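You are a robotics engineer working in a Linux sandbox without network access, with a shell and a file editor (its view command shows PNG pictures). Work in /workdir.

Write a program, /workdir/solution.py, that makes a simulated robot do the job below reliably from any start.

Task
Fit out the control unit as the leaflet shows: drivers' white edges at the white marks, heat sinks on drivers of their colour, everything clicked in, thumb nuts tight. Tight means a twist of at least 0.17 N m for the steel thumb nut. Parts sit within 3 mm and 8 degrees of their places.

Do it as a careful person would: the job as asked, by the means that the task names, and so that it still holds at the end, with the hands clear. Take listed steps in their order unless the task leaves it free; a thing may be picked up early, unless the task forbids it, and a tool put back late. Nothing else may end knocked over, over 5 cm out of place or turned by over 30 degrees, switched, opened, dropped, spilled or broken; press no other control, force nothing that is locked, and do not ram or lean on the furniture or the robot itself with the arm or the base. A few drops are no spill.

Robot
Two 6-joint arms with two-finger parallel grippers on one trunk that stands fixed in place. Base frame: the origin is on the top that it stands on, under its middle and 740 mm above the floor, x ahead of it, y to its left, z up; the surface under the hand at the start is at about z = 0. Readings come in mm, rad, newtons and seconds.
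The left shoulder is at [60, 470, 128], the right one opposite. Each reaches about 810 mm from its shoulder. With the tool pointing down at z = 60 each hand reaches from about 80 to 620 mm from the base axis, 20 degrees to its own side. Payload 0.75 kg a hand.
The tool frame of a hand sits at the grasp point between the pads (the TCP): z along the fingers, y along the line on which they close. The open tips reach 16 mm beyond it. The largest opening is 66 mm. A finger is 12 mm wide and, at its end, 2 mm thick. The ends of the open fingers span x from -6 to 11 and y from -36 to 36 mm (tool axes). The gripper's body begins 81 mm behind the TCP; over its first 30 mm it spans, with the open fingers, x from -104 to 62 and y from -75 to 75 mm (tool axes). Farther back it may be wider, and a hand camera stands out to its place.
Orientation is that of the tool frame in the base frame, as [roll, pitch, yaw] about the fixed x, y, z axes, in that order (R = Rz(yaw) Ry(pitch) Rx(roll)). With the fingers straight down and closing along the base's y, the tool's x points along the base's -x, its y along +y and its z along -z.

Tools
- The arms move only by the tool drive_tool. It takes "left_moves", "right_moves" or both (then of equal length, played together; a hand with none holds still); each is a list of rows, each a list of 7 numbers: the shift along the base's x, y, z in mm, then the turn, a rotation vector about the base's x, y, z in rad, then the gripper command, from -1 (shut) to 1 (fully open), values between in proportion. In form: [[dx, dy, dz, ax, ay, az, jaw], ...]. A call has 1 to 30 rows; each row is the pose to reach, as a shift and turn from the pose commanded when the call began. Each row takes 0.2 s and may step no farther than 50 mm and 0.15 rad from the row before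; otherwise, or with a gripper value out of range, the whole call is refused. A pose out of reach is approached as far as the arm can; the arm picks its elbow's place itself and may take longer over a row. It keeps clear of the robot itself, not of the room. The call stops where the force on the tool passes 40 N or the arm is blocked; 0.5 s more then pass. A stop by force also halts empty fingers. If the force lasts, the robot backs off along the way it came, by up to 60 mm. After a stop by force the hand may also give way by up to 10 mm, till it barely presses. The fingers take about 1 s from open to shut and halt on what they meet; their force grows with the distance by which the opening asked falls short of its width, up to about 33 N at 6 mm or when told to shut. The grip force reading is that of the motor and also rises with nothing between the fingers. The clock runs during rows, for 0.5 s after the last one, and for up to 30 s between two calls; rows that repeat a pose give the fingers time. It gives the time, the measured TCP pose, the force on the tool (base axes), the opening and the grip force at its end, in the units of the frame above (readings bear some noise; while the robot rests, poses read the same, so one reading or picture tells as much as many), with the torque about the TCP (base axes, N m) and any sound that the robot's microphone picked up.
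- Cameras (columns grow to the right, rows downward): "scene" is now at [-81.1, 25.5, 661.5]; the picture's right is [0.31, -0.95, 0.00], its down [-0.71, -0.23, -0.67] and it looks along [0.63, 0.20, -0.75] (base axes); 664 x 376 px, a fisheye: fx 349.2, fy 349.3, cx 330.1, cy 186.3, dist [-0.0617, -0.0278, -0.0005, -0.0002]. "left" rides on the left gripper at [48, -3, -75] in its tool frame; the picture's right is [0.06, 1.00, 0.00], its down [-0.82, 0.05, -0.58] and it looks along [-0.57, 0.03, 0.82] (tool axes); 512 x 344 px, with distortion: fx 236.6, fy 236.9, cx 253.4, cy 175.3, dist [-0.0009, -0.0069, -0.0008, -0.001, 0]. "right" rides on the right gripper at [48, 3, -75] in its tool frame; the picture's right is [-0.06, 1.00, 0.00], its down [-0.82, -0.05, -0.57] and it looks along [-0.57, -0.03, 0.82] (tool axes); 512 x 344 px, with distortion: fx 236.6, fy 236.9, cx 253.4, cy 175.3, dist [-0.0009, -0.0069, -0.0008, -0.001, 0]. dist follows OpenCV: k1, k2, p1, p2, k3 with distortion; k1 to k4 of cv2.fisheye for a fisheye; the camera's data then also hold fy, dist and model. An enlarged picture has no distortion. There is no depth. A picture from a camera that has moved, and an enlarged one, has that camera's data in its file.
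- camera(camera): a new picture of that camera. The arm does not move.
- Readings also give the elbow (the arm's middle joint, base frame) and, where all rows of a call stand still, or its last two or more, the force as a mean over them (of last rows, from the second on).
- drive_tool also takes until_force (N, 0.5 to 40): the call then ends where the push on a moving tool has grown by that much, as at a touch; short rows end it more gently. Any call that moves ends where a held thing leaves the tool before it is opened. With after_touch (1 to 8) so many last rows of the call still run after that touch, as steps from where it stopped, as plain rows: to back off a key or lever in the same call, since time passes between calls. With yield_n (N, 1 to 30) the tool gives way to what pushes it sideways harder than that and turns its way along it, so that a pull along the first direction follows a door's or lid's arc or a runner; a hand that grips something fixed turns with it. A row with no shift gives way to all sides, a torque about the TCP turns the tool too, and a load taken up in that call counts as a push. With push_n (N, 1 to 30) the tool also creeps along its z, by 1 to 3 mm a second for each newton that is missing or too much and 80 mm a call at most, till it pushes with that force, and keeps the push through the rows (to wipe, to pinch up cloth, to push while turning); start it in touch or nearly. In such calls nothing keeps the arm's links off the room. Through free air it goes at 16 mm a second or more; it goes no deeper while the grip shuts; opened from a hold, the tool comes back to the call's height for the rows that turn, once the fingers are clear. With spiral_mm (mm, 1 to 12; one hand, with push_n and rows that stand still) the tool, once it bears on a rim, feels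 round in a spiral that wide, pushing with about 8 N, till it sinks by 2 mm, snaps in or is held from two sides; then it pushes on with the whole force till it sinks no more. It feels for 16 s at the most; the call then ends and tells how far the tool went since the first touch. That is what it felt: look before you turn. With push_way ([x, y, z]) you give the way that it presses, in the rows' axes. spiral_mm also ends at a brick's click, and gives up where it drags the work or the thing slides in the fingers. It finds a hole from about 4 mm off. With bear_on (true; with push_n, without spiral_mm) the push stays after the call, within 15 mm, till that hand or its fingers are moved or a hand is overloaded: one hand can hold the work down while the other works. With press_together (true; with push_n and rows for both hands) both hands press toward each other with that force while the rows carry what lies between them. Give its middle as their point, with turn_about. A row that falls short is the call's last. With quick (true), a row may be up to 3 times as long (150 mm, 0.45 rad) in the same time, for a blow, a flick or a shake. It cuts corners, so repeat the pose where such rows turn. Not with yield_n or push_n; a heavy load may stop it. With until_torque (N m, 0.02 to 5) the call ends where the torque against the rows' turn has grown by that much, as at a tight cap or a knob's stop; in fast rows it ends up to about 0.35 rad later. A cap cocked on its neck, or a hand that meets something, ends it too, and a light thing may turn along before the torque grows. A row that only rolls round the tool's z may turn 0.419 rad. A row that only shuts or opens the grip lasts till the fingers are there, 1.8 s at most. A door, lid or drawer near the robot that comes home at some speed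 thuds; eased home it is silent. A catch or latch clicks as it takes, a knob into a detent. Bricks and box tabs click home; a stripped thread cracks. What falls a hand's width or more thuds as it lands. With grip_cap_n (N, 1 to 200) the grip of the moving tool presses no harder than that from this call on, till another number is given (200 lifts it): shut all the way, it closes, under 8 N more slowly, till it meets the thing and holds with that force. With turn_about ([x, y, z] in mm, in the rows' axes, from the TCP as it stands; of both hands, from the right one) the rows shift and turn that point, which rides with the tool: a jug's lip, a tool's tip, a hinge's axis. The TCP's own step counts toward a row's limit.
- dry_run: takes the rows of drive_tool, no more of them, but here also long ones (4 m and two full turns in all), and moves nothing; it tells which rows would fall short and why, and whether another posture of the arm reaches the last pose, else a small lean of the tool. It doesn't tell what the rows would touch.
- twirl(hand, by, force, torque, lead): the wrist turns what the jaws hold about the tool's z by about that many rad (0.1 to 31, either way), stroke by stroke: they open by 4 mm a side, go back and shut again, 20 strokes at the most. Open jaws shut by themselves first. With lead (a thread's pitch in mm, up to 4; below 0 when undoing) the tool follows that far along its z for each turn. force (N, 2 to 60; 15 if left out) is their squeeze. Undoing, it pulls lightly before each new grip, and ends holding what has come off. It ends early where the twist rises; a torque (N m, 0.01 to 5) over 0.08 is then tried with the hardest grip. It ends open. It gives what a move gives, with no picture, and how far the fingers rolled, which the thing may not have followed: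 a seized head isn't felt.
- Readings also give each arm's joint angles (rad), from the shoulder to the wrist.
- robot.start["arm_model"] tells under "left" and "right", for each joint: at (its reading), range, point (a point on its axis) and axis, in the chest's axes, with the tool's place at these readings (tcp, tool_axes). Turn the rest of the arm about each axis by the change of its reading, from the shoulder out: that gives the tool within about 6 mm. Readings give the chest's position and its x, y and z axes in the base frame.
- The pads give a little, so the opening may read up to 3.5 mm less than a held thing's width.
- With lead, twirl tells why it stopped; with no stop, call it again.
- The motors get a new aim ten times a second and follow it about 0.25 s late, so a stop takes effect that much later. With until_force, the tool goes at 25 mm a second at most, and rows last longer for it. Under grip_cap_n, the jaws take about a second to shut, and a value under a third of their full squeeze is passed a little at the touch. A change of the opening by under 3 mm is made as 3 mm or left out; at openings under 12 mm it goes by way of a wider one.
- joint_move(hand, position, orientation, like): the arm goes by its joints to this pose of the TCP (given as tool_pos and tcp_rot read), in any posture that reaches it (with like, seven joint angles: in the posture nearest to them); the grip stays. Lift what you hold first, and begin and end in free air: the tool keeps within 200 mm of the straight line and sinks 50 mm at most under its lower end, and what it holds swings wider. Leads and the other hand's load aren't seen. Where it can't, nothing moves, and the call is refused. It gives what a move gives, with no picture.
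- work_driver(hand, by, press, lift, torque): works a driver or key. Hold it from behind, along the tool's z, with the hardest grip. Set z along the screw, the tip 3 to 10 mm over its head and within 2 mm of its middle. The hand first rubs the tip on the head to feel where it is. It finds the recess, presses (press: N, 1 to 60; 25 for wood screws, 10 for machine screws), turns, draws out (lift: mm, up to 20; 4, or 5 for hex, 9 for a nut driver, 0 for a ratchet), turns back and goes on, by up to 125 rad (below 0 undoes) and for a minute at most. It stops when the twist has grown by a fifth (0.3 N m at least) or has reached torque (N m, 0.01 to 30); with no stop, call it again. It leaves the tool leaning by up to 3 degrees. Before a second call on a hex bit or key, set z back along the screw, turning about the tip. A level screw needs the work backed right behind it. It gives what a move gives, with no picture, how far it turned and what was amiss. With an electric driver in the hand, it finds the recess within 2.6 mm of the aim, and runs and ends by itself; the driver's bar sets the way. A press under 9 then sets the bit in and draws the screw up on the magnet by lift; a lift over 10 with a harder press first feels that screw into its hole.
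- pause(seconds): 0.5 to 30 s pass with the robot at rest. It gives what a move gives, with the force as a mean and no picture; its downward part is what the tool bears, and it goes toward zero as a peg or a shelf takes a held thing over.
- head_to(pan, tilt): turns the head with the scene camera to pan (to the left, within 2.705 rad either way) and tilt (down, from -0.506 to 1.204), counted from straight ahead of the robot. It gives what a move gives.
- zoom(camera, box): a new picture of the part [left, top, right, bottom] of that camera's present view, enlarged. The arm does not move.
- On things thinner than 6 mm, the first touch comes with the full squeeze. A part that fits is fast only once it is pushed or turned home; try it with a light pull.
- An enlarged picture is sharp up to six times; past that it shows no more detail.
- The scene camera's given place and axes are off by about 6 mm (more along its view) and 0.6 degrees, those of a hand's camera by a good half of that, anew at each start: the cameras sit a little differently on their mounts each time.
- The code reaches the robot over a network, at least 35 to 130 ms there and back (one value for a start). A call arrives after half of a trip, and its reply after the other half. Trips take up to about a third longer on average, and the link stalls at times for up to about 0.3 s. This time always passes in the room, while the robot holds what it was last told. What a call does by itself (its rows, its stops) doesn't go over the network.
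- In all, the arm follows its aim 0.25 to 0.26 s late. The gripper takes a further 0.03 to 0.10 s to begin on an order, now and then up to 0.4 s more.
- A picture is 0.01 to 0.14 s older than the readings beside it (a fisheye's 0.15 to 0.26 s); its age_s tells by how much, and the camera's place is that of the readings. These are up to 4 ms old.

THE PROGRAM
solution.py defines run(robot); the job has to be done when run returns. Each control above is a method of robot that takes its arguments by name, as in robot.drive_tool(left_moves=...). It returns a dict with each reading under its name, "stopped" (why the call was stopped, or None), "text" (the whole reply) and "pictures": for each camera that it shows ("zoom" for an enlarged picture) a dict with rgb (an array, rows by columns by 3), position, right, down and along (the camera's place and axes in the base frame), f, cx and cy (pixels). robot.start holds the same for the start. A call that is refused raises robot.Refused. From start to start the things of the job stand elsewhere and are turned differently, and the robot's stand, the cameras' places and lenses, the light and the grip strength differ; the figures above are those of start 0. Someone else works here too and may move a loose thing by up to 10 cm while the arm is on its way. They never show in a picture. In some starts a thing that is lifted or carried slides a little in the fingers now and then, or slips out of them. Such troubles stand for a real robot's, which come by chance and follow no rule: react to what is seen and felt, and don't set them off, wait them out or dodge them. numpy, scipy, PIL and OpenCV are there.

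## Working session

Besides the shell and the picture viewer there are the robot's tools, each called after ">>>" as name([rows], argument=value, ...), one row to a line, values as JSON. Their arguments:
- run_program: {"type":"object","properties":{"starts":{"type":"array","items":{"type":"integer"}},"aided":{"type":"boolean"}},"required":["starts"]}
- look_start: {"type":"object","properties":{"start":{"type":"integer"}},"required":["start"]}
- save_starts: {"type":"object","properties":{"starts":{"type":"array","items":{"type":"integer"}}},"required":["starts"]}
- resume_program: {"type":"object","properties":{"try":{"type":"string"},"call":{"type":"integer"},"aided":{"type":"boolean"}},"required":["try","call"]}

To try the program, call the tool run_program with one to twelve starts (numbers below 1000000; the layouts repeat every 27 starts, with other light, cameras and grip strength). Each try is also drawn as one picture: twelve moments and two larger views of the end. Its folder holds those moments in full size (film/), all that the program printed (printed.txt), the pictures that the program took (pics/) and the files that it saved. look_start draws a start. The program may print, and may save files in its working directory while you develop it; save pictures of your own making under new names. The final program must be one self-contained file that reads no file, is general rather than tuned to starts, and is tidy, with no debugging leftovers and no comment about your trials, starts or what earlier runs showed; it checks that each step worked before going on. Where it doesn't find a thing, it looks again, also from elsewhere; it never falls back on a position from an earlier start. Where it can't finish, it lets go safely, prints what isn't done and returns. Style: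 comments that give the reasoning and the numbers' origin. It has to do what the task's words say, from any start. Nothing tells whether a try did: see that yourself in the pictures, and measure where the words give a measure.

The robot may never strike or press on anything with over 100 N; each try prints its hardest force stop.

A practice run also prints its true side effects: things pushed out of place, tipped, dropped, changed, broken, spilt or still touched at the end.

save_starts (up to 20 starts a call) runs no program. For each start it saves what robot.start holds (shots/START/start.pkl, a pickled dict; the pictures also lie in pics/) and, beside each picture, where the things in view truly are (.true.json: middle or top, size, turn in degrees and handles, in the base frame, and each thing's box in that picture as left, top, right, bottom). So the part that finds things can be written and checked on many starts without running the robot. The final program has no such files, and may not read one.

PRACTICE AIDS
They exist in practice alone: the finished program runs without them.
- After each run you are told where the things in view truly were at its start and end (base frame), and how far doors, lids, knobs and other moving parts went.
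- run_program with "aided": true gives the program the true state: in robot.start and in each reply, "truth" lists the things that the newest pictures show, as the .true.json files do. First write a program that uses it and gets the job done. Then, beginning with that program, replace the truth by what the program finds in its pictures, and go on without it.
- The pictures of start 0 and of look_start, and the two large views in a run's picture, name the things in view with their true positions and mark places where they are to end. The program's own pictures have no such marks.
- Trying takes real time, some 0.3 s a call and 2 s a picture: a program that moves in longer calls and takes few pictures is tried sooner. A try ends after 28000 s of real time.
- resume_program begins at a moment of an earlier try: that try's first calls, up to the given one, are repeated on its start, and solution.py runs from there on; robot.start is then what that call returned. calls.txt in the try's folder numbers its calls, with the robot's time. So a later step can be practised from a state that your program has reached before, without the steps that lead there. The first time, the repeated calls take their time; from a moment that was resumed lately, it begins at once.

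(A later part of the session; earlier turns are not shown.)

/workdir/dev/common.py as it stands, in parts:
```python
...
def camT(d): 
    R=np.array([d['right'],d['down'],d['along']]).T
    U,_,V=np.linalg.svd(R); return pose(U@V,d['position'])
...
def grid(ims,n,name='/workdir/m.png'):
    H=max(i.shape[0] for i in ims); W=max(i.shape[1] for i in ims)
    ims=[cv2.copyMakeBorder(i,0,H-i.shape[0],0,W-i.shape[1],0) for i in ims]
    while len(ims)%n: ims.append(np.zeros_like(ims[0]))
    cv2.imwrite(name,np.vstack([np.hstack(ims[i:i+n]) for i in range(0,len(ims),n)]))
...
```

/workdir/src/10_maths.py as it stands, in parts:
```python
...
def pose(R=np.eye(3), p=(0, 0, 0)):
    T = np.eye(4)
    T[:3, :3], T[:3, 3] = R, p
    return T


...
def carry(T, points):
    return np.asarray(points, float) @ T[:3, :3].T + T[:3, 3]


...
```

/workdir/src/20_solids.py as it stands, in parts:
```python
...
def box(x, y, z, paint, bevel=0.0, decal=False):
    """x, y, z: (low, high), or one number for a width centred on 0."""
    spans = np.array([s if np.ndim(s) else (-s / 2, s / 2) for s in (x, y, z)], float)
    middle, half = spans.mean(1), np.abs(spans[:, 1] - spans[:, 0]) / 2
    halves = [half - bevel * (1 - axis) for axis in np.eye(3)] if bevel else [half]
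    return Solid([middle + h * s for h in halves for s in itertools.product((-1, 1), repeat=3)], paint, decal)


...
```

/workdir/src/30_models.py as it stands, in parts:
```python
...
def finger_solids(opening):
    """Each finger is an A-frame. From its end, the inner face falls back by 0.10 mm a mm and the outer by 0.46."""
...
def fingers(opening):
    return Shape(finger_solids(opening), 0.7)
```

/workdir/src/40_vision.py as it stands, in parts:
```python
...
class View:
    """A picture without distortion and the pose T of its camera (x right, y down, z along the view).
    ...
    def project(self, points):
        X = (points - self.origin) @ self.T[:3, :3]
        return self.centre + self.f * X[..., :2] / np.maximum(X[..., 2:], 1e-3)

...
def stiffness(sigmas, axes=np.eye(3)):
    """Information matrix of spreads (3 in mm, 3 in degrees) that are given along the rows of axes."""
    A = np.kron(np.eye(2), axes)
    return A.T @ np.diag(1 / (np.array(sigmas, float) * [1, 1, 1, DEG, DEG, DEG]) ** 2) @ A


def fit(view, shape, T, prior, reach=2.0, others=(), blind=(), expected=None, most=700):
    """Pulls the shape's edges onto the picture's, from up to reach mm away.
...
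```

```bash
cd /workdir && cat src/50_arm.py dev/common.py dev/x_survey.py dev/t3.py dev/cal4.py
```

```text
# ------------------------------------------------------------------ the arms
# The links are those of robot.start['arm_model']: waist, shoulder, elbow and a wrist whose three axes meet.

SHOULDER = {'left': np.array([60, 470, 128.1]), 'right': np.array([60, -470, 128.1])}
JOINT_SIGNS = {'left': np.array([-1, 1, 1, -1, 1, -1]), 'right': np.ones(6)}
UPPER_ARM, FOREARM, HAND, ELBOW_BEND = 305.94, 300.0, 200.0, 0.1974
# The joints' ranges less a margin; the elbow and the wrist also stay away from their straight positions.
LOWEST = np.array([-2.9, -1.7, 0.34, -2.9, 0.35, -2.9])
HIGHEST = np.array([2.9, 1.17, 2.95, 2.9, 2.1, 2.9])
# A joint sticks until its aim has moved by up to this much (rad), as seen in sweeps back and forth.
STICKING = np.array([0.012, 0.055, 0.028, 0.022, 0.018, 0.014])
DOWN = np.diag([-1.0, 1.0, -1.0])


def forward(side, q):
    upper, fore = rz(q[0]) @ ry(q[1] + ELBOW_BEND), rz(q[0]) @ ry(q[1] + q[2])
    R = fore @ rz(q[3]) @ ry(q[4]) @ rz(q[5])
    return pose(R, SHOULDER[side] + UPPER_ARM * upper[:, 2] + FOREARM * fore[:, 2] + HAND * R[:, 2])


def inverse(side, T):
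    """Joint angles with the elbow up; for a pose that is too far, those of the arm stretched toward it."""
    wrist = T[:3, 3] - HAND * T[:3, 2] - SHOULDER[side]
    bend = np.arccos(np.clip((wrist @ wrist - UPPER_ARM ** 2 - FOREARM ** 2) / (2 * UPPER_ARM * FOREARM), -1, 1))
    waist, elbow = np.arctan2(wrist[1], wrist[0]), bend + ELBOW_BEND
    shoulder = (np.arctan2(np.hypot(*wrist[:2]), wrist[2]) - ELBOW_BEND
                - np.arctan2(FOREARM * np.sin(bend), UPPER_ARM + FOREARM * np.cos(bend)))
    M = (rz(waist) @ ry(shoulder + elbow)).T @ T[:3, :3]
    return np.array([waist, shoulder, elbow, np.arctan2(M[1, 2], M[0, 2]), np.arccos(np.clip(M[2, 2], -1, 1)),
                     np.arctan2(M[2, 1], -M[2, 0])])


def slack(q):
    """How far the tightest joint is from the end of its usable range."""
    return float(np.minimum(q - LOWEST, HIGHEST - q).min())


def picture_pose(picture):
    U, _, V = np.linalg.svd(np.array([picture['right'], picture['down'], picture['along']]).T)
    return pose(U @ V, picture['position'])


class Link:
    """The robot's controls and its newest readings."""

    def __init__(self, robot):
        self.robot, self.last = robot, robot.start

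    def do(self, control, **arguments):
        self.last = getattr(self.robot, control)(**arguments)
        return self.last

    def zoom(self, camera, box):
        return self.robot.zoom(camera=camera, box=[round(float(b), 1) for b in box])['pictures']['zoom']


class Arm:
    """One arm. Poses are the true ones of its fingers: the readings, corrected by the calibration."""

    def __init__(self, link, side):
        self.link, self.side = link, side
        self.offsets, self.flange = np.zeros(6), EYE
        self.lens = link.robot.start['pictures'][side]
        self.eye = inv(forward(side, self.q)) @ picture_pose(self.lens)
        self.aim, self.jaw = self.q, 1.0
        self.held, self.grip = None, None       # the part between the fingers and its pose in the tool frame

    def reading(self, name):
        return self.link.last[f'{self.side}_{name}']

    @property
    def q(self):
        return np.array(self.reading('joint angles'))[[0, 1, 3, 4, 5, 6]] * JOINT_SIGNS[self.side]

    @property
    def opening(self):
        return self.reading('gripper_width')

    @property
    def T(self):
        return self.place(self.q)

    def place(self, q):
        return forward(self.side, q + self.offsets) @ self.flange

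    def solve(self, T):
        q = inverse(self.side, T @ inv(self.flange)) - self.offsets
        return np.r_[q[:5], wrap(q[5])]

    def bodies(self):
        """What of the hand hides things from its camera."""
        return [(fingers(round(self.opening * 2) / 2), self.T)] + ([(self.held.shape, self.T @ self.grip)] if self.held else [])

    def look(self, points, margin=0.0):
        """An enlarged picture that shows these points with so many mm round them."""
        camera, lens = self.T @ self.eye, self.lens
        X = carry(inv(camera), np.atleast_2d(points))
        depth = np.maximum(X[:, 2:], 30)
        at, pad = lens['f'] * X[:, :2] / depth + [lens['cx'], lens['cy']], lens['f'] * margin / depth
        size = np.array(lens['rgb'].shape[1::-1], float)
        low, high = np.clip((at - pad).min(0), 0, size), np.clip((at + pad).max(0), 0, size)
        half = size / 2 * np.clip(((high - low) / size).max(), 1 / 6, 1)
        middle = np.clip((low + high) / 2, half, size - half)
        return View(self.link.zoom(self.side, [*(middle - half), *(middle + half)]), camera)

    def follow(self, aims, **options):
        """Moves the motors' aim through these joint angles, a row each, or more where a step is too long."""
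        path = []
        for start, end in zip([self.aim, *aims], aims):
            n = 1
            while True:
                poses = [forward(self.side, start + (end - start) * k / n) for k in range(n + 1)]
                steps = np.array([gap(A, B) for A, B in zip(poses, poses[1:])])
                if np.linalg.norm(steps[:, :3], axis=1).max() < 45 and np.linalg.norm(steps[:, 3:], axis=1).max() < 0.14:
                    break
                n += 1 + n // 4
            path += [start + (end - start) * k / n for k in range(1, n + 1)]
        # 20 rows turn by less than half a turn, so that their rotation vectors stay unambiguous.
        for first in range(0, len(path), 20):
            part, A = path[first:first + 20], forward(self.side, self.aim)
            rows = [[*map(float, B[:3, 3] - A[:3, 3]), *map(float, rotvec(B[:3, :3] @ A[:3, :3].T)), float(self.jaw)]
                    for B in (forward(self.side, q) for q in part)]
            reply = self.link.do('drive_tool', **{f'{self.side}_moves': rows}, **options)
            self.aim = self.q if reply['stopped'] else part[-1]
            if reply['stopped']:
                break
        return reply

    def open_to(self, width, **options):
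        self.jaw = float(np.clip(width / 33 - 1, -1, 1))
        return self.follow([self.aim] * 3, **options)

    def come_in(self, aim, way, back=30.0):
        """Arrives at the aim along the direction way, from so many mm back, with every joint last moved as it
        moves on that way. Then the joints' friction holds the hand off its aim by the same amount each time,
        and the hand goes straight on when the aim does."""
        T = self.place(aim)
        line = [aim + self.solve(shift(*-way * d) @ T) - self.solve(T) for d in (back, 0.6 * back, 0.25 * back, 0)]
        turning = line[-1] - line[-2]
        wound = line[0] - np.where(np.abs(turning) < 1e-3, 1, np.sign(turning)) * np.maximum(
            1.3 * STICKING - np.abs(line[-1] - line[0]), [1.3 * STICKING[0], 0, 0, 0, 0, 0])
        return self.follow([line[0], wound, wound, *line, aim])
import pickle,glob,sys,time,json
for _f in sorted(glob.glob('/workdir/src/[0-9]*.py')): exec(compile(open(_f).read(),_f,'exec'))
np.set_printoptions(precision=3,suppress=True,linewidth=170)
def camT(d): 
    R=np.array([d['right'],d['down'],d['along']]).T
    U,_,V=np.linalg.svd(R); return pose(U@V,d['position'])
def draw(view,bodies,up=2,gain=1.3,others=()):
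    im=cv2.resize(np.clip(view.rgb*gain,0,255).astype('u1')[:,:,::-1],None,fx=up,fy=up,interpolation=cv2.INTER_CUBIC)
    im=np.ascontiguousarray(im)
    for i,(sh,T) in enumerate(bodies):
        o=Outline(view,sh,T,[b for j,b in enumerate(bodies) if j!=i]+list(others),most=3000)
        if not len(o.points): continue
        at,off,st=o.match(view,T,2.5)
        for p,f,s,c in zip(at,off,st,o.crease):
            col=(0,255,0) if abs(f)<1 and s>0.3 else ((255,0,255) if not c else (255,200,0))
            cv2.circle(im,tuple(np.round((p+.5)*up-.5).astype(int).tolist()),1 if up>=2 else 0,col,-1)
    return im
def grid(ims,n,name='/workdir/m.png'):
    H=max(i.shape[0] for i in ims); W=max(i.shape[1] for i in ims)
    ims=[cv2.copyMakeBorder(i,0,H-i.shape[0],0,W-i.shape[1],0) for i in ims]
    while len(ims)%n: ims.append(np.zeros_like(ims[0]))
    cv2.imwrite(name,np.vstack([np.hstack(ims[i:i+n]) for i in range(0,len(ims),n)]))
def label(im,t):
    cv2.putText(im,t,(3,13),0,0.45,(0,0,0),3); cv2.putText(im,t,(3,13),0,0.45,(0,255,255),1); return im
def refine_dims(build,P,free,views,Ts,others=None,rounds=4,reach=(6,4,3,2.5),sig=2.0,verbose=True):
    """joint least squares over named dimensions and the views' poses"""
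    P=dict(P); P0=dict(P); Ts=list(Ts)
    for rd in range(rounds):
        sh=build(P); rows=[]; nf=len(free); n=nf+6*len(views)
        dsh=[]
        for k in free:
            Q=dict(P); Q[k]+=0.01; dsh.append([ (a.points-b.points)/0.01 for a,b in zip(build(Q,True),sh.solids)])
        A=[];b=[];w=[]
        for i,(v,T) in enumerate(zip(views,Ts)):
            oth=others[i] if others else ()
            o=Outline(v,sh,T,oth,3000,blind=oth)
            if len(o.points)<10: continue
            at,off,st=o.match(v,T,reach[min(rd,len(reach)-1)])
            J=pixel_slopes(v,T,o.points,o.across); M=np.zeros((len(at),n)); M[:,nf+6*i:nf+6*i+6]=J
            ids=sh.edge_id[o.index]
            Pa=np.array([sh.solids[k].points[a] for k,a,_ in ids]); Pb=np.array([sh.solids[k].points[c] for k,_,c in ids])
            t=(np.linalg.norm(o.points-Pa,axis=1)/np.linalg.norm(Pb-Pa,axis=1))[:,None]
            for j,D in enumerate(dsh):
                d=np.array([D[k][a] for k,a,_ in ids])*(1-t)+t*np.array([D[k][c] for k,_,c in ids])
                M[:,j]=(J[:,:3]*d).sum(1)
            A.append(M); b.append(off); w.append(st*np.where(o.crease,.5,1))
        A=np.vstack(A); b=np.concatenate(b); w=np.concatenate(w); x=np.zeros(n)
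        reg=np.r_[np.full(nf,1/sig**2),np.tile([.01,.01,.01,10,10,10],len(views))]
        r0=np.r_[[P0[k]-P[k] for k in free],np.zeros(6*len(views))]
        for it in range(8):
            s=max(0.5,reach[min(rd,len(reach)-1)]/(2+it))
            ww=w/(1+((b-A@x)/s)**2)**2
            H=A.T@(A*ww[:,None])+np.diag(reg); x=np.linalg.solve(H,A.T@(ww*b)+reg*r0)
        for j,k in enumerate(free): P[k]+=x[j]
        Ts=[T@step(x[nf+6*i:nf+6*i+6]) for i,T in enumerate(Ts)]
    sd=np.sqrt(np.diag(np.linalg.inv(H)))[:nf]
    if verbose: print('rms',np.sqrt((ww*(b-A@x)**2).sum()/ww.sum()).round(3),' '.join(f'{k}={P[k]:.2f}({s:.2f})' for k,s in zip(free,sd)))
    return P,Ts
def thin(sh,keep):
    for a in('edge_at','edge_way','face_a','face_b','edge_id','edge_sharp'): setattr(sh,a,getattr(sh,a)[keep])
    return sh
def refine2(solids,P,free,obs,Ts,reach=(6,4,3,2.5),sig=2.0,cut=None,spacing=.5,posereg=None,T0=None):
    """obs: (view, arg, pose number[, others]); solids(P,arg) -> list of solids"""
    P=dict(P); P0=dict(P); Ts=list(Ts); nf=len(free); n=nf+6*len(Ts)
    for rc in reach:
        A=[];b=[];w=[];cache={}
        for ob in obs:
            v,arg,i=ob[:3]; oth=ob[3] if len(ob)>3 else ()
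            if arg not in cache:
                sh=Shape(solids(P,arg),spacing)
                if cut: thin(sh,cut(sh.edge_at))
                ds=[]
                for k in free:
                    Q=dict(P); Q[k]+=0.01; ds.append([(a.points-c.points)/0.01 for a,c in zip(solids(Q,arg),sh.solids)])
                cache[arg]=sh,ds
            sh,dsh=cache[arg]; T=Ts[i]
            o=Outline(v,sh,T,oth,3000,blind=oth)
            if len(o.points)<10: continue
            at,off,st=o.match(v,T,rc)
            J=pixel_slopes(v,T,o.points,o.across); M=np.zeros((len(at),n)); M[:,nf+6*i:nf+6*i+6]=J
            ids=sh.edge_id[o.index]
            Pa=np.array([sh.solids[k].points[a] for k,a,_ in ids]); Pb=np.array([sh.solids[k].points[c] for k,_,c in ids])
            t=(np.linalg.norm(o.points-Pa,axis=1)/np.linalg.norm(Pb-Pa,axis=1))[:,None]
            for j,D in enumerate(dsh):
                d=np.array([D[k][a] for k,a,_ in ids])*(1-t)+t*np.array([D[k][c] for k,_,c in ids])
                M[:,j]=(J[:,:3]*d).sum(1)
            A.append(M); b.append(off); w.append(st*np.where(o.crease,.3,1))
        A=np.vstack(A); b=np.concatenate(b); w=np.concatenate(w); x=np.zeros(n)
        pr=np.tile([.01,.01,.01,10,10,10],len(Ts)) if posereg is None else np.concatenate(posereg)
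        reg=np.r_[np.full(nf,1/sig**2),pr]
        r0=np.r_[[P0[k]-P[k] for k in free],np.zeros(6*len(Ts)) if T0 is None else np.concatenate([gap(a,c) for a,c in zip(Ts,T0)])]
        for it in range(8):
            s=max(0.5,rc/(2+it)); ww=w/(1+((b-A@x)/s)**2)**2
            H=A.T@(A*ww[:,None])+np.diag(reg); x=np.linalg.solve(H,A.T@(ww*b)+reg*r0)
        for j,k in enumerate(free): P[k]+=x[j]
        Ts=[T@step(x[nf+6*i:nf+6*i+6]) for i,T in enumerate(Ts)]
    sd=np.sqrt(np.diag(np.linalg.inv(H)))[:nf]
    print('rms',np.sqrt((ww*(b-A@x)**2).sum()/ww.sum()).round(3),'inl',(ww.sum()/w.sum()).round(2),' '.join(f'{k}={P[k]:.2f}({s:.2f})' for k,s in zip(free,sd)))
    return P,Ts
KN={'motor driver':'driver','heat sink':'sink','blade fuse':'fuse','terminal block':'block'}
def myname(n):
    for a,b in KN.items(): n=n.replace(a,b)
    return {'relay':'white relay','fan bridge':'orange bridge','steel thumb nut':'steel nut','square fan':'black fan'}.get(n,n)
def crop(view,X,half,bodies,size=200,others=()):
    s=view.scale(X); p=view.project(X); up=size/2/(half*s)
    im=cv2.warpAffine(np.clip(view.rgb/view.gain*1.1,0,255).astype('u1')[:,:,::-1],np.array([[up,0,size/2-up*p[0]],[0,up,size/2-up*p[1]]]),(size,size),flags=cv2.INTER_CUBIC)
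    for sh,T in bodies:
        o=Outline(view,sh,T,others,most=500)
        if len(o.points):
            for q in (view.project(carry(T,o.points))-p)*up+size/2: cv2.circle(im,tuple(q.round().astype(int).tolist()),0,(0,255,255),-1)
    return im
import pickle
def scene_box(lens,points):
    X=carry(inv(picture_pose(lens)),points)
    K=np.array([[lens['f'],0,lens['cx']],[0,lens['fy'],lens['cy']],[0,0,1]])
    at=cv2.fisheye.projectPoints(X[None],np.zeros(3),np.zeros(3),K,np.array(lens['dist'],float))[0][0]
    size=lens['rgb'].shape[1::-1]
    return [*np.clip(at.min(0),0,size),*np.clip(at.max(0),0,size)]
def run(robot):
    link=Link(robot); out=[]
    for side,s in (('left',1),('right',-1)):
        a=Arm(link,side); q=inverse(side,pose(rz(0)@DOWN,SHOULDER[side]*[1,1,0]+[230,0,260])); q[0]=a.q[0]; q[5]=a.q[5]
        q2=q.copy(); q2[0]=s*.9; q2[5]=0
        a.follow([q,q2])
    link.do('head_to',pan=0.0,tilt=1.0)
    r=robot.camera(camera='scene'); lens=r['pictures']['scene']; out.append(dict(lens,truth=r.get('truth')))
    for x0,x1 in ((-40,310),(280,680)):
        for y0 in (-660,-340,-20,300):
            b=scene_box(lens,[(x,y,0) for x in (x0,x1) for y in (y0,y0+360)])
            r=robot.zoom(camera='scene',box=[float(v) for v in b]); out.append(dict(r['pictures']['zoom'],truth=r.get('truth'),box=b))
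    pickle.dump(out,open('survey.pkl','wb'))
exec(open('dev/common.py').read())
S=pickle.load(open('runs/011_start3/survey.pkl','rb')); tint=View(S[0],EYE).tint; print(tint)
views=[View(d,camT(d),tint) for d in S[1:]]; print([v.gain for v in views][:3])
tr={t['name']+str(t['centre']):t for d in S for t in d['truth']}; parts={p.name:p for p in parts_in_order()}; ims=[]
for t in tr.values():
    n=myname(t['name']); X=np.array(t['centre'],float)
    v=max(views,key=lambda v:min(*v.project(X),*(663-v.project(X))))
    t0=time.time()
    if n=='control unit': sh=UNIT; f=locate(v,UNIT,[flat(*X[:2],a*DEG) for a in range(0,360,10)],30,[5,5,3,1,1,10])
    elif n in parts: p=parts[n]; sh=p.shape; f=locate(v,sh,p.usual_poses(X),20,[3,3,1,3,3,10])
    else: continue
    c=carry(f.T,sh.middle); print(n,(c-X).round(1),round(yaw_of(f.T)/DEG),t['yaw'],t['tilt'],f'sc {f.score:.2f} gain {f.gain:.0f} sh {f.share:.2f} t {time.time()-t0:.2f}')
    ims.append(label(crop(v,c,sh.radius*1.3,[(sh,f.T)],260),n))
grid(ims,7)
s=open('dev/cal2.py').read().replace('cal.pkl','cal3.pkl'); exec(s[:s.index('for run,rec')])
for run,rec in out.items():
  for side in('left','right'):
    R=[r for r in rec if r['side']==side]
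    Mn=[inv(r['tool'])@r['cam'] for r in R]; Mn=Mn[0]@step(np.mean([gap(Mn[0],m) for m in Mn],0))
    for i,r in enumerate(R):
        r['qq']=ik(side,r['cam']@inv(Mn),q6(side,r['q'])); r['dir']=np.sign(r['qq']-R[i-1]['qq']) if i else np.zeros(6); r['g']=grav(side,r['qq'])
    R=[r for r in R if r['score']>.5]
    M=R[0]['M']; U0=R[0]['U']
    blocks={'off':6,'mount':6,'U':3,'sag':6,'back':6,'base':6,'sgn':6,'gain':6,'tilt':2,'z':1,'len':3}
    def res(x,use):
        global UP,FO,HA
        p={k:np.zeros(n) for k,n in blocks.items()}; i=0
        for k in use: p[k]=x[i:i+blocks[k]]; i+=blocks[k]
        U=U0@flat(p['U'][0],p['U'][1],p['U'][2]*DEG,p['z'][0])@step([0,0,0,*p['tilt']*DEG,0]); o=[]
        sc=np.array([1,1,1,DEG,DEG,DEG]); B=shift(*SH[side])@step(p['base']*sc)@shift(*-SH[side])
        UP,FO,HA=np.array([305.94,300,200])+p['len']
        for r in R:
            q=r['qq']+DEG*(p['off']+p['sag']*r['g']+p['back']*r['dir']+p['sgn']*np.tanh(r['g']/.05)+p['gain']*(r['qq']-[0,0,1.5,0,1.5,0]))
            T=B@fk(side,q)@step(p['mount']*sc); Us=T@M@r['CU']; g=gap(U,Us)
            o.append(np.r_[g[:3]+np.cross(g[3:],[0,0,40]),g[3:]/DEG*4])
        UP,FO,HA=305.94,300,200
        return np.r_[np.ravel(o),x*.05]
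    print('==',run,side,len(R))
    for use in (['off','U','z'],['off','U','z','sag'],['off','U','z','mount'],['off','U','z','sag','mount'],['off','U','z','tilt'],['off','U','z','back'],['off','U','z','len']):
        n=sum(blocks[k] for k in use); x=np.zeros(n); x[9]=4
        for it in range(5):
            r=res(x,use); J=np.array([(res(x+1e-3*e,use)-r)/1e-3 for e in np.eye(n)]).T; w=1/(1+(r/1.0)**2) if it>1 else np.ones(len(r))
            x=x-np.linalg.solve(J.T@(J*w[:,None]),J.T@(w*r))
        e=res(x,use)[:-n].reshape(-1,6); print(use[3:],'rms',(np.sqrt((e**2).mean(0))/[1,1,1,4,4,4]).round(2),'z',x[9].round(1),x[10:].round(2),x[:9].round(1) if len(use)<4 else '')
```

View /workdir/start0/pics/000_scene.png

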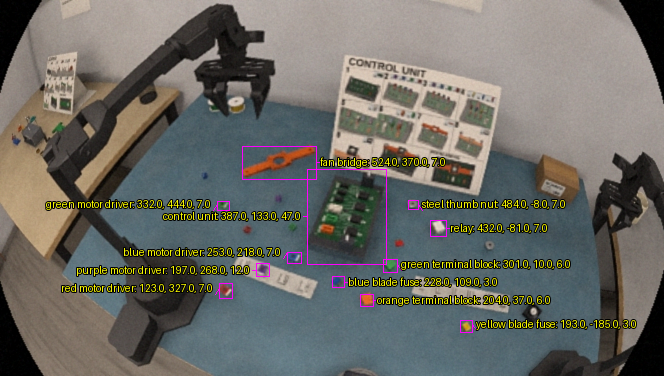

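```bash
cd /workdir && cat dev/mont.py dev/base0.py dev/cal2.py dev/cal3.py; ls runs runs/011_start3 runs/011_start3/pics; cat shots/3/pics/*scene.true.json | head -c 2500
```

```text
import sys,cv2,numpy as np
out=sys.argv[1]; n=int(sys.argv[2]); sz=int(sys.argv[3]); ims=[]
for f in sys.argv[4:]:
    im=cv2.imread(f)
    if im is None: continue
    s=sz/max(im.shape[:2]); im=cv2.resize(im,None,fx=s,fy=s,interpolation=cv2.INTER_AREA if s<1 else cv2.INTER_CUBIC)
    cv2.putText(im,f.split('/')[-1][:-4],(3,12),0,0.45,(0,255,255),1); ims.append(im)
H=max(i.shape[0] for i in ims); W=max(i.shape[1] for i in ims)
ims=[cv2.copyMakeBorder(i,0,H-i.shape[0],0,W-i.shape[1],0) for i in ims]
while len(ims)%n: ims.append(ims[0]*0)
cv2.imwrite(out,np.vstack([np.hstack(ims[i:i+n]) for i in range(0,len(ims),n)]))
import numpy as np, cv2, pickle, time
from scipy.spatial.transform import Rotation as Rot
LOG=[]
def Rof(rpy): return Rot.from_euler('xyz',rpy).as_matrix()
def down(yaw,tilt=0.0):
    return Rot.from_euler('z',yaw).as_matrix()@np.diag([-1.,1,-1])@Rot.from_euler('y',tilt).as_matrix()
class A:
    def __init__(s,robot,side):
        s.r=robot; s.side=side; s.last=robot.start; s.jaw=1.0
        s.cp,s.cR=s.p.copy(),s.R.copy()
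    @property
    def p(s): return np.array(s.last[s.side+'_tool_pos'])
    @property
    def R(s): return Rof(s.last[s.side+'_tcp_rot'])
    def rel(s,d,w=(0,0,0),jaw=None,step=40,hold=0,**kw):
        d=np.array(d,float); w=np.array(w,float)
        if jaw is not None: s.jaw=jaw
        n=max(1,int(np.ceil(max(np.linalg.norm(d)/step,np.linalg.norm(w)/0.14))))
        rows=[[*(d*k/n),*(w*k/n),s.jaw] for k in range(1,n+1)]
        rows+=[rows[-1]]*hold
        s.last=s.r.drive_tool(**{s.side+'_moves':[[float(x) for x in r] for r in rows]},**kw)
        s.cp=s.cp+d; s.cR=Rot.from_rotvec(w).as_matrix()@s.cR
        return s.last
    def cmd(s,p,R,**kw):
        return s.rel(np.array(p)-s.cp,Rot.from_matrix(R@s.cR.T).as_rotvec(),**kw)
    def go(s,p,R,it=2,**kw):
        s.cmd(p,R,**kw)
        for i in range(it):
            s.rel(np.array(p)-s.p,Rot.from_matrix(R@s.R.T).as_rotvec())
    def err(s):
        return np.round(s.p-s.cp,1),np.round(np.degrees(Rot.from_matrix(s.R@s.cR.T).as_rotvec()),2)
    def shot(s,name,box=None,cam=None):
        cam=cam or s.side
        r=s.r.camera(camera=cam) if box is None else s.r.zoom(camera=cam,box=box)
        p=r['pictures'][cam if box is None else 'zoom']
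        d={k:v for k,v in p.items()}
        d.update(name=name,side=s.side,cam=cam,tp=s.p,tR=s.R,q=s.last[s.side+'_joint angles'],w=s.last[s.side+'_gripper_width'],truth=r.get('truth'))
        LOG.append(d); cv2.imwrite(name+'.png',p['rgb'][:,:,::-1])
        return d
def dump(robot): pickle.dump({'log':LOG,'start':{k:v for k,v in robot.start.items()}},open('log.pkl','wb'))
exec(open('dev/common.py').read()); Rot=Rotation
exec(open('dev/kin0.py').read())
out=pickle.load(open('dev/cal.pkl','rb'))
def grav(side,q):
    # torques about the joints of point masses at forearm middle, wrist, gripper
    R1=rz(q[0]); el=SH[side]+(R1@ry(q[1]+BEND))[:,2]*UP; R3=R1@ry(q[1]+q[2]); wr=el+R3[:,2]*FO
    R4=R3@rz(q[3]); R5=R4@ry(q[4]); R6=R5@rz(q[5])
    ax=np.array([[0,0,1],R1[:,1],R1[:,1],R3[:,2],R4[:,1],R5[:,2]]); o=np.array([SH[side],SH[side],el,wr,wr,wr])
    ms=[(0.8,(SH[side]+el)/2*.6+.4*el,2),(0.75,(el+wr)/2,3),(0.75,wr+R6@[-12,0,80],6)]
    t=np.zeros(6)
    for m,p,n in ms: t[:n]+=(ax*np.cross(p-o,[0,0,-9.81*m])).sum(1)[:n]/1000
    return t
for run,rec in out.items():
  for side in('left','right'):
    R=[r for r in rec if r['side']==side]
    for i,r in enumerate(R):
        r['qq']=ik(side,r['tool'],q6(side,r['q'])); r['dir']=np.sign(r['qq']-R[i-1]['qq']) if i else np.zeros(6); r['g']=grav(side,r['qq']); r['M']=inv(r['tool'])@r['cam']
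    R=[r for r in R if r['score']>.45]
    M=R[0]['M']; U0=R[0]['U']
    blocks={'off':6,'mount':6,'U':3,'sag':6,'back':6,'base':6,'sgn':6,'gain':6}
    def res(x,use):
        p={k:np.zeros(n) for k,n in blocks.items()}; i=0
        for k in use: p[k]=x[i:i+blocks[k]]; i+=blocks[k]
        U=U0@flat(p['U'][0],p['U'][1],p['U'][2]*DEG); o=[]
        sc=np.array([1,1,1,DEG,DEG,DEG]); B=shift(*SH[side])@step(p['base']*sc)@shift(*-SH[side])
        for r in R:
            q=r['qq']+DEG*(p['off']+p['sag']*r['g']+p['back']*r['dir']+p['sgn']*np.tanh(r['g']/.05)+p['gain']*(r['qq']-[0,0,1.5,0,1.5,0]))
            T=B@fk(side,q)@step(p['mount']*sc); Tt=U@inv(r['CU'])@inv(M)
            o.append(np.r_[(T[:3,3]-Tt[:3,3]),rotvec(T[:3,:3]@Tt[:3,:3].T)/DEG*4])
        return np.r_[np.ravel(o),x*.05]
    print('==',run,side,len(R))
    for use in (['off','mount','U'],['off','mount','U','sag'],['off','mount','U','sag','back'],['off','mount','U','sag','sgn'],['off','mount','U','sag','base'],['off','mount','U','sag','gain']):
        n=sum(blocks[k] for k in use); s=least_squares(res,np.zeros(n),args=(use,),loss='soft_l1',max_nfev=15)
        e=s.fun[:-n].reshape(-1,6); print(use[3:],'rms',np.sqrt((e**2).mean(0)).round(2)/[1,1,1,4,4,4],'last',s.x[-6:].round(2))
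        if len(use)==4: print('     off',s.x[:6].round(2),'mount',s.x[6:12].round(2),'U',s.x[12:15].round(2))
exec(open('dev/common.py').read())
FT=pickle.load(open('dev/finger3.pkl','rb'))[1][-4:]
cal=pickle.load(open('dev/cal.pkl','rb')); out={}
for ri,run in enumerate(cal):
    L=pickle.load(open(run+'/log.pkl','rb'))['log']; ds=[d for d in L if d['name'].startswith('c_')]
    M={}
    for si,side in enumerate(('left','right')):
        d=[d for d in L if d['name'].startswith('f_'+side)][0]
        M[side]=inv(FT[2*ri+si]@shift(-.6,0,0))@inv(pose(d['tR'],d['tp']))@camT(d)
    rec=[]
    for d,r in zip(ds,cal[run]):
        if r['score']<.4: continue
        v=View(d,EYE); F=[(fingers(round(d['w'])),inv(M[d['side']]))]
        f=fit(v,UNIT,r['CU'],stiffness([20,20,20,5,5,5]),2,others=F,blind=F,most=1500)
        rec.append(dict(r,CU=f.T,info=f.info,score=f.score,M=M[d['side']]))
    out[run]=rec; print(np.round([r['score'] for r in rec],2)[:20])
    ims=[]
    for d in [d for d in L if d['name'].startswith('f_')][:10]:
        if d['w']>1: ims.append(draw(View(d,M[d['side']]),[(fingers(d['w']),EYE)],up=1,gain=1.6))
grid(ims,3)
pickle.dump(out,open('dev/cal3.pkl','wb'))
runs:
002_start0
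003_start0
004_start0
005_start0
006_start1
006_start10
006_start16
006_start19
006_start3
006_start6
007_start11
007_start13
008_start13
009_start0
010_start3
011_start3

runs/011_start3:
calls.txt
film
film.png
pics
printed.txt
solution.py
survey.pkl

runs/011_start3/pics:
000_left.json
000_left.png
000_right.json
000_right.png
000_scene.json
000_scene.png
005_scene.json
005_scene.png
006_zoom.json
006_zoom.png
007_zoom.json
007_zoom.png
008_zoom.json
008_zoom.png
009_zoom.json
009_zoom.png
010_zoom.json
010_zoom.png
011_zoom.json
011_zoom.png
012_zoom.json
012_zoom.png
013_zoom.json
013_zoom.png
{"time_s": 0.0, "things": [{"name": "control unit", "centre": [419.0, 78.0, 47.0], "size": [210.0, 130.0, 94.0], "yaw": 86.0, "tilt": 0, "foot_top_z": [0.0, 94.0], "box": [364, 73, 470, 157]}, {"name": "fan bridge", "centre": [196.0, 92.0, 7.0], "size": [212.0, 50.0, 13.0], "yaw": -61.0, "tilt": 0, "foot_top_z": [0.0, 13.0], "box": [319, 180, 424, 205]}, {"name": "red motor driver", "centre": [197.0, 335.0, 8.0], "size": [18.0, 25.0, 13.0], "yaw": 112.0, "tilt": 11, "foot_top_z": [-1.0, 17.0], "box": [264, 137, 275, 150]}, {"name": "green motor driver", "centre": [313.0, 525.0, 7.0], "size": [18.0, 25.0, 13.0], "yaw": -36.0, "tilt": 0, "foot_top_z": [0.0, 13.0], "box": [228, 76, 239, 87]}, {"name": "blue motor driver", "centre": [263.0, 308.0, 9.0], "size": [18.0, 25.0, 13.0], "yaw": 164.0, "tilt": 23, "foot_top_z": [-1.0, 18.0], "box": [290, 120, 302, 131]}, {"name": "purple motor driver", "centre": [213.0, 394.0, 12.0], "size": [18.0, 25.0, 13.0], "yaw": -74.0, "tilt": 0, "foot_top_z": [5.0, 19.0], "box": [246, 121, 256, 132]}, {"name": "red heat sink", "centre": [410.0, 286.0, 7.0], "size": [14.0, 14.0, 13.0], "yaw": 162.0, "tilt": 0, "foot_top_z": [0.0, 13.0]}, {"name": "green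 heat sink", "centre": [295.0, 205.0, 7.0], "size": [14.0, 14.0, 13.0], "yaw": -88.0, "tilt": 0, "foot_top_z": [0.0, 13.0]}, {"name": "blue heat sink", "centre": [452.0, 341.0, 7.0], "size": [14.0, 14.0, 13.0], "yaw": -117.0, "tilt": 0, "foot_top_z": [0.0, 13.0]}, {"name": "purple heat sink", "centre": [314.0, 269.0, 7.0], "size": [14.0, 14.0, 13.0], "yaw": -92.0, "tilt": 0, "foot_top_z": [0.0, 13.0]}, {"name": "red blade fuse", "centre": [191.0, -113.0, 3.0], "size": [5.0, 19.0, 19.0], "yaw": 172.0, "tilt": 90, "foot_top_z": [0.0, 5.0], "box": [456, 231, 467, 242]}, {"name": "blue blade fuse", "centre": [189.0, -247.0, 3.0], "size": [5.0, 19.0, 19.0], "yaw": 137.0, "tilt": 90, "foot_top_z": [0.0, 5.0], "box": [507, 257, 518, 268]}, {"name": "yellow blade fuse", "centre": [399.0, -137.0, 3.0], "size": [5.0, 19.0, 19.0], "yaw": 37.0, "tilt": 90, "foot_top_z": [0.0, 5.0], "box": [491, 159, 499, 168]}, {"name": "relay", "centre": [345.0, -141.0, 7.0], "size": [14.0, 28.0, 30.0], "yaw": 171.0, "tilt": 90, "foot_top_z": [0.0, 14.0], "box": [485, 172, 499, 189]}, {"name": "green terminal block", "centre": [115.0, -80.0, 6.0], "size": [12.0, 22.0, 23.0], "yaw": -128.0, "tilt": 90, "foot_top_z": [0.0, 12.0], "box": [426, 255, 442, 272]}, {"name": "orange terminal block", "centre": [241.0,
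```

```bash
cd /workdir && rm -f m.png && python3 -c "
exec(open('dev/common.py').read())
S=pickle.load(open('runs/011_start3/survey.pkl','rb'))
ims=[cv2.resize(d['rgb'][:,:,::-1],(480,480),interpolation=cv2.INTER_AREA) for d in S[1:]]
grid([ims[7],ims[6],ims[5],ims[4],ims[3],ims[2],ims[1],ims[0]],4)
"
```

```text
(no output)
```

View /workdir/m.png

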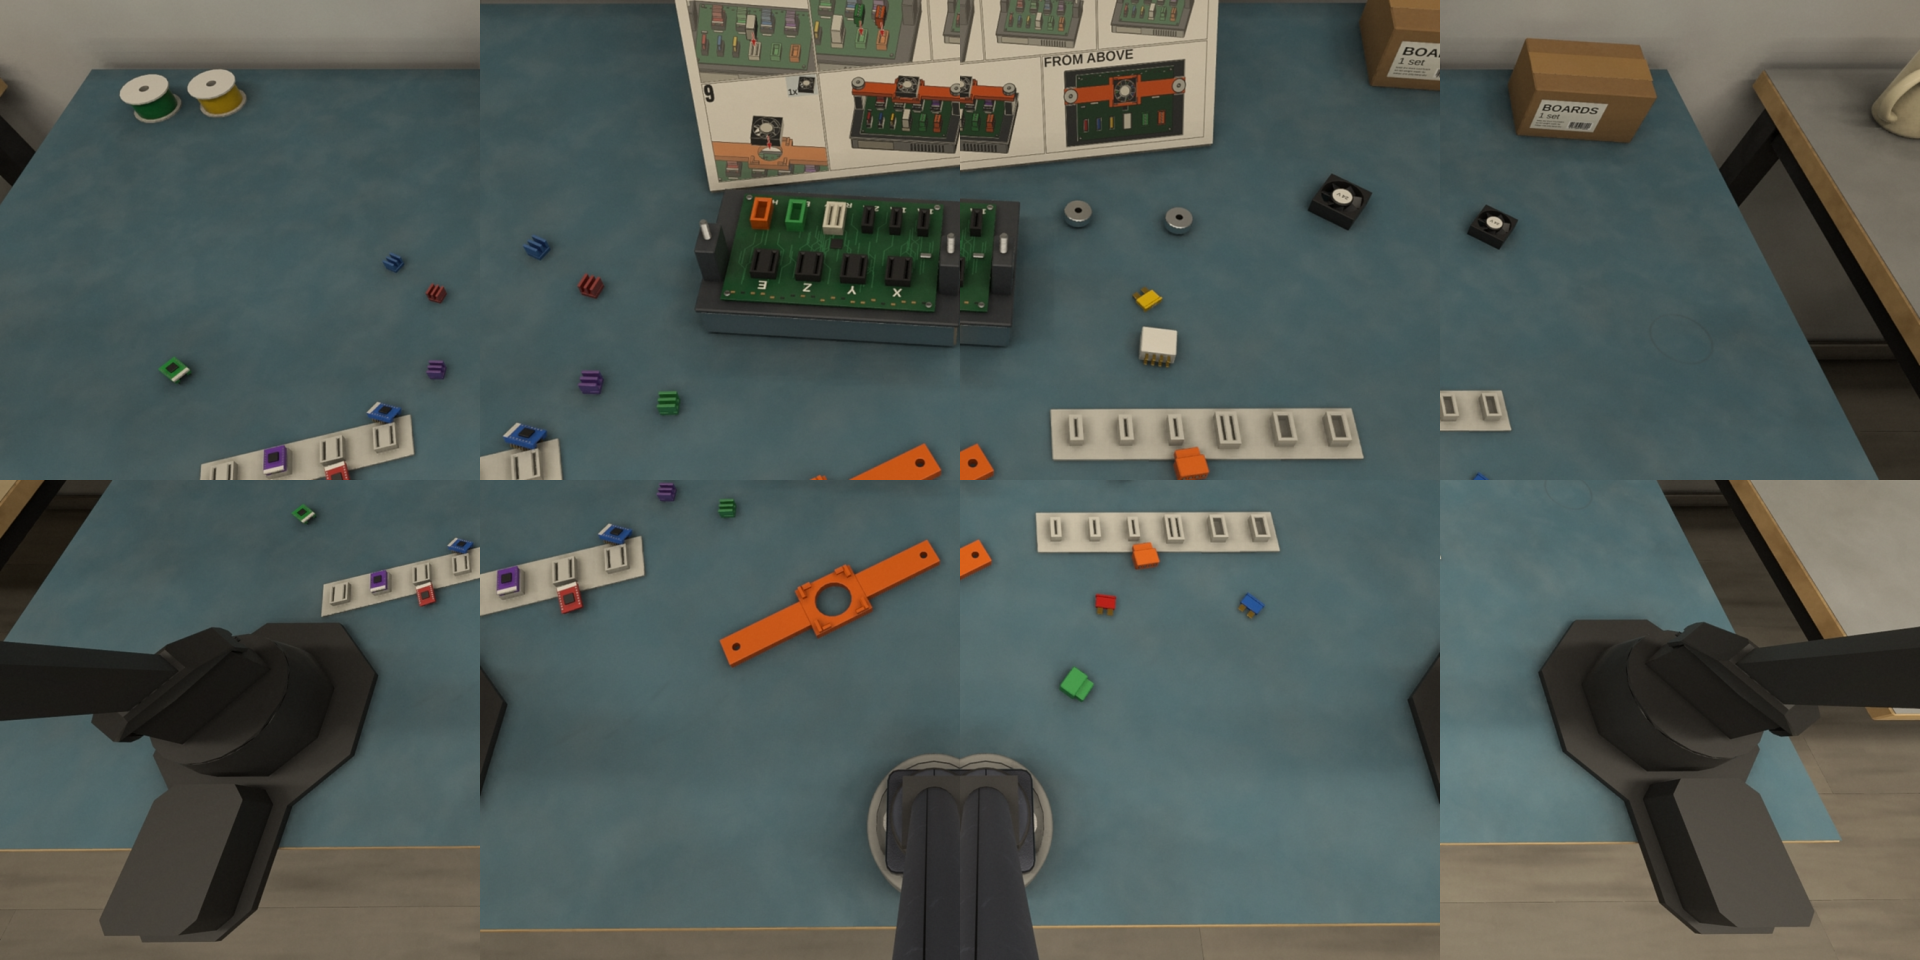

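```bash
cd /workdir && for r in 008_start13 009_start0 010_start3; do echo == $r; ls runs/$r; sed -n '/^def run/,$p' runs/$r/solution.py | head -50; head -c 1500 runs/$r/printed.txt; done; cat dev/kin0.py | sed -n 30,61p
```

```text
== 008_start13
calls.txt
film
film.png
g0_-1.png
g0_1.png
g1_-1.png
g1_1.png
g2_1.png
g3_1.png
gz0_-1.png
gz0_1.png
gz1_-1.png
gz1_1.png
gz2_1.png
gz3_1.png
h0_-1.png
h0_1.png
h1_-1.png
h1_1.png
h2_1.png
h3_1.png
log.pkl
pics
printed.txt
solution.py
def run(robot):
    L=A(robot,'left'); Rr=A(robot,'right'); q0=np.array([0,0,1.5,0,1.5,0])
    def to(a,p,R,hold=3):
        q=ik(a.side,pose(R,p),q0)
        if q is None or (q<LIM[:,0]).any() or (q>LIM[:,1]).any(): print('no',q); return False
        jgo(a,q,hold); return True
    to(L,(250,450,300),down(0)); to(Rr,(250,-450,300),down(0))
    robot.head_to(pan=0.0,tilt=0.9)
    C=np.array([230,0,230.])
    # right hand level, pointing +y; left camera looks down on it
    RL=rx(-.5)@down(-np.pi/2)
    to(L,C+[0,110,90],RL)
    for k,roll in enumerate((0,np.pi/2,-np.pi/2+.0,2.9)):
        R=rx(1.0)@down(np.pi/2)@rz(roll)
        if not to(Rr,C+[0,0,0],R): continue
        for j in ((1,-1) if k<2 else (1,)):
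            Rr.rel((0,0,0),jaw=j,hold=6)
            L.last=Rr.last
            zoom_at(Rr,f'g{k}_{j}',Rr.p-Rr.R[:,2]*70,150,'scene'); zoom_at(Rr,f'gz{k}_{j}',Rr.p-Rr.R[:,2]*20,70,'scene')
            d=zoom_at(Rr,f'h{k}_{j}',Rr.p-Rr.R[:,2]*20,75,'left')
        Rr.jaw=1
    dump(robot)
== 009_start0
calls.txt
film
film.png
pics
printed.txt
solution.py
def run(robot):
    a=A(robot,'left'); q0=np.array([0,0,1.5,0,1.5,0]); np.set_printoptions(precision=2,suppress=True,linewidth=150)
    def Q(p): return ik('left',pose(down(.3),p),q0)
    def show(t):
        q=ik('left',pose(a.R,a.p),q0); aim=ik('left',pose(a.cR,a.cp),q0)
        print(t,round(a.last['t'],2),a.p-a.cp,(q-aim)*1000)
    jgo(a,Q((330,130,230)))
    for rep in range(2):
        jgo(a,Q((330,130,200)),0); jgo(a,Q((330,130,180)),0); show('arr')
        for s in (.5,.5,.5,1,2,4,8):
            a.last=robot.pause(seconds=s); show('  p')
        c=robot.camera(camera='left')['pictures']['left']; print('cam',(np.array(c['position'])-a.p)@a.R,c['age_s'])
    for k in range(6):
        jgo(a,Q((330,130,195)),0); jgo(a,Q((330+k*.5,130,180)),2); show('rep')
        c=robot.camera(camera='left')['pictures']['left']; print('cam',(np.array(c['position'])-a.p)@a.R,c['age_s'])
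    for k in range(8):
        jgo(a,Q((332.5,130,179-k)),1); show('down1')
    for k in range(8):
        jgo(a,Q((333+k*.5,130,172)),1); show('x+')
    for k in range(8):
        jgo(a,Q((336-k*.5,130,172)),1); show('x-')
arr 3.7 [-0.7  1.   5.2] [-4.07 -8.36 -5.25  9.2   9.62 -3.25]
  p 4.8 [-0.7  0.9  4. ] [-4.21 -7.81 -2.03  9.2   5.86 -3.43]
  p 5.9 [-0.8  1.   3.7] [-4.59 -6.92 -2.31  9.93  7.12 -3.85]
  p 7.1 [-1.   1.1  3.3] [-5.24 -7.81  0.31 10.86  5.01 -2.59]
  p 8.7 [-1.1  1.1  2.8] [-5.42 -7.9   2.12 10.86  3.3  -2.79]
  p 11.3 [-1.1  1.1  2.6] [-4.89 -6.04  0.08  9.71  6.05 -2.17]
  p 15.9 [-1.1  1.2  1.4] [-5.08 -4.7   2.17 10.44  4.5  -2.45]
  p 24.5 [-1.2  1.   0.6] [-5.71 -3.5   3.11 10.8   3.3  -3.13]
cam [ 47.49  -3.1  -73.45] 0.033
arr 26.4 [-0.7  0.4  2.7] [-5.5  -1.94 -6.17 10.43 10.08 -2.81]
  p 27.5 [-0.9  0.5  2.2] [-5.72 -2.53 -3.64 10.43  8.15 -3.05]
  p 28.6 [-1.   0.6  1.9] [-5.75 -2.95 -2.03 10.44  6.96 -3.1 ]
  p 29.7 [-1.1  0.7  1.7] [-5.96 -2.74 -1.67 10.8   7.32 -3.33]
  p 31.3 [-1.   0.6  1.1] [-5.92 -2.09 -0.6  10.8   5.6  -3.31]
  p 34.0 [-1.1  0.7  0.7] [-6.29 -1.17 -0.59 11.52  6.54 -3.74]
  p 38.6 [-1.4  1.   0.2] [-5.55 -2.02  2.3   9.65  5.21 -2.88]
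  p 47.2 [-1.3  0.9 -0.7] [-5.84  0.03  2.35 10.37  4.98 -3.24]
cam [ 47.76  -2.87 -73.27] 0.036
rep 49.4 [-0.9 -0.1  2. ] [-6.73 -0.16 -6.4  10.79  9.49 -4.08]
cam [ 47.56  -2.98 -72.95] 0.044
rep 51.6 [-1.2  0.   1.1] [-7.13 -0.88 -2.36 10.8   6.15 -4.51]
cam [ 47.68  -3.04 -73.45] 0.048
rep 53.8 [-1.2  0.   1.4] [-7.82 -2.12 -1.54 12.31  4.93 -5.31]
cam [ 47.66  -3.18 -73.45] 0.025
rep 56.0 [-1.8 -0.2  0.7] [-8.32 -2.19  0.88 10.43  3.31 -7.69]
cam [ 47.5   -2.76 -73.55] 0.043
rep 58.2 [-1.8 -0.5  1.8] [== 010_start3
calls.txt
film
film.png
pics
printed.txt
solution.py
def run(robot):
    link=Link(robot); out=[]
    for side,s in (('left',1),('right',-1)):
        a=Arm(link,side); q=inverse(side,pose(rz(0)@DOWN,SHOULDER[side]*[1,1,0]+[230,0,260])); q[0]=a.q[0]; q[5]=a.q[5]
        q2=q.copy(); q2[0]=s*.9; q2[5]=0
        a.follow([q,q2])
    link.do('head_to',pan=0.0,tilt=1.0)
    r=robot.camera(camera='scene'); lens=r['pictures']['scene']; out.append(dict(lens,truth=r.get('truth')))
    for x0,x1 in ((-40,310),(280,680)):
        for y0 in (-660,-340,-20,300):
            b=scene_box(lens,[(x,y,0) for x in (x0,x1) for y in (y0,y0+360)])
            r=robot.zoom(camera='scene',box=[float(v) for v in b]); out.append(dict(r['pictures']['zoom'],truth=r.get('truth'),box=b))
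    pickle.dump(out,open('survey.pkl','wb'))
Traceback (most recent call last):
  File "solution.py", line 612, in run
    a=Arm(link,side); q=inverse(side,pose(rz(0)@DOWN,SHOULDER[side]*[1,1,0]+[230,0,260])); q[0]=a.q[0]; q[5]=a.q[5]
  File "solution.py", line 522, in __init__
    self.lens = link.last['pictures'][side]
                ~~~~~~~~~~~~~~~~~~~~~^^^^^^
KeyError: 'right'
def zoom_at(a,name,P,half,cam=None):
    cam=cam or a.side
    if cam=='scene': c=a.r.camera(camera='scene')['pictures']['scene']
    else: c=a.r.camera(camera=cam)['pictures'][cam]
    Rc=np.array([c['right'],c['down'],c['along']]); X=Rc@(np.array(P)-c['position'])
    if cam=='scene':
        u=cv2.fisheye.projectPoints(X.reshape(1,1,3),np.zeros(3),np.zeros(3),np.array([[c['f'],0,c['cx']],[0,c['fy'],c['cy']],[0,0,1]]),np.array(c['dist']))[0].ravel()
    else: u=np.array([c['cx'],c['cy']])+c['f']*X[:2]/X[2]
    h=half*c['f']/X[2]/1.25
    H,W=c['rgb'].shape[:2]
    u=np.clip(u,h,[W-h,H-h])
    return a.shot(name,[float(x) for x in (u[0]-h,u[1]-h,u[0]+h,u[1]+h)],cam)
def look(a,P,yaw,tilt,dist,row=70):
    """pose from which P is seen at that picture row, dist from the camera"""
    R=down(yaw,tilt); ang=np.radians(35)+np.arctan((row-175)/236.6)
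    d=np.array([-np.sin(ang),0,np.cos(ang)])
    return np.array(P)-R@(CAM[a.side]+d*dist),R
LIM=np.array([[-3.05,3.05],[-1.81,1.22],[.035,3.1],[-3.05,3.05],[-1.83,2.19],[-3.05,3.05]])
def qnow(a): return q6(a.side,a.last[a.side+'_joint angles'])
def jgo(a,q1,hold=1):
    q0=ik(a.side,pose(a.cR,a.cp),qnow(a))
    if abs(q0[5]-qnow(a)[5])>3: q0[5]=qnow(a)[5]
    n=1
    while True:
        Ts=[fk(a.side,q0+(q1-q0)*k/n) for k in range(n+1)]
        if all(np.linalg.norm(A[:3,3]-B[:3,3])<45 and np.linalg.norm(Rot.from_matrix(A[:3,:3]@B[:3,:3].T).as_rotvec())<.14 for A,B in zip(Ts,Ts[1:])): break
        n+=1
    Ts=Ts[1:]+[Ts[-1]]*hold
    for i in range(0,len(Ts),20):
        rows=[[*map(float,T[:3,3]-a.cp),*map(float,Rot.from_matrix(T[:3,:3]@a.cR.T).as_rotvec()),a.jaw] for T in Ts[i:i+20]]
        a.last=a.r.drive_tool(**{a.side+'_moves':rows}); T=Ts[i:i+20][-1]; a.cp,a.cR=T[:3,3].copy(),T[:3,:3].copy()
        if a.last['stopped']: print('STOP',a.last['stopped'])
```

```bash
cd /workdir && rm -f m.png && cat > dev/geo_hand.py <<'E'
exec(open('dev/common.py').read())
L=pickle.load(open('runs/008_start13/log.pkl','rb'))['log']
B=[box((-28, 30), 152, (-112, -68), 'black'), box((25, 66), 40, (-125, -62), 'black'), box((-106, -20), 56, (-140, -81), 'black'), box(70, 80, (-235, -112), 'black')]
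ims=[]
for d in L:
    if d['name'] in('g0_1','g1_1','g2_1','g3_1'):
        v=View(d,camT(d)); T=pose(d['tR'],d['tp'])
        f=fit(v,fingers(66),T,stiffness([15,15,15,4,4,4]),20); T=f.T; print(f.score)
        im=np.ascontiguousarray(np.clip(v.rgb*1.8,0,255).astype('u1')[:,:,::-1])
        for s in B+finger_solids(66):
            p=v.project(carry(T,s.points))
            for a,b,_,_ in s.edges: cv2.line(im,tuple(p[a].astype(int).tolist()),tuple(p[b].astype(int).tolist()),(0,255,255),1)
        ims.append(im)
print(d['right'],d['position'])
grid(ims,2)
E
python3 dev/geo_hand.py
```

```text
0.34955345390134646
0.3410099732840144
0.4229509587227255
0.3760799485890821
[ 0.997  0.05  -0.052] [227.8 189.  364.7]
```

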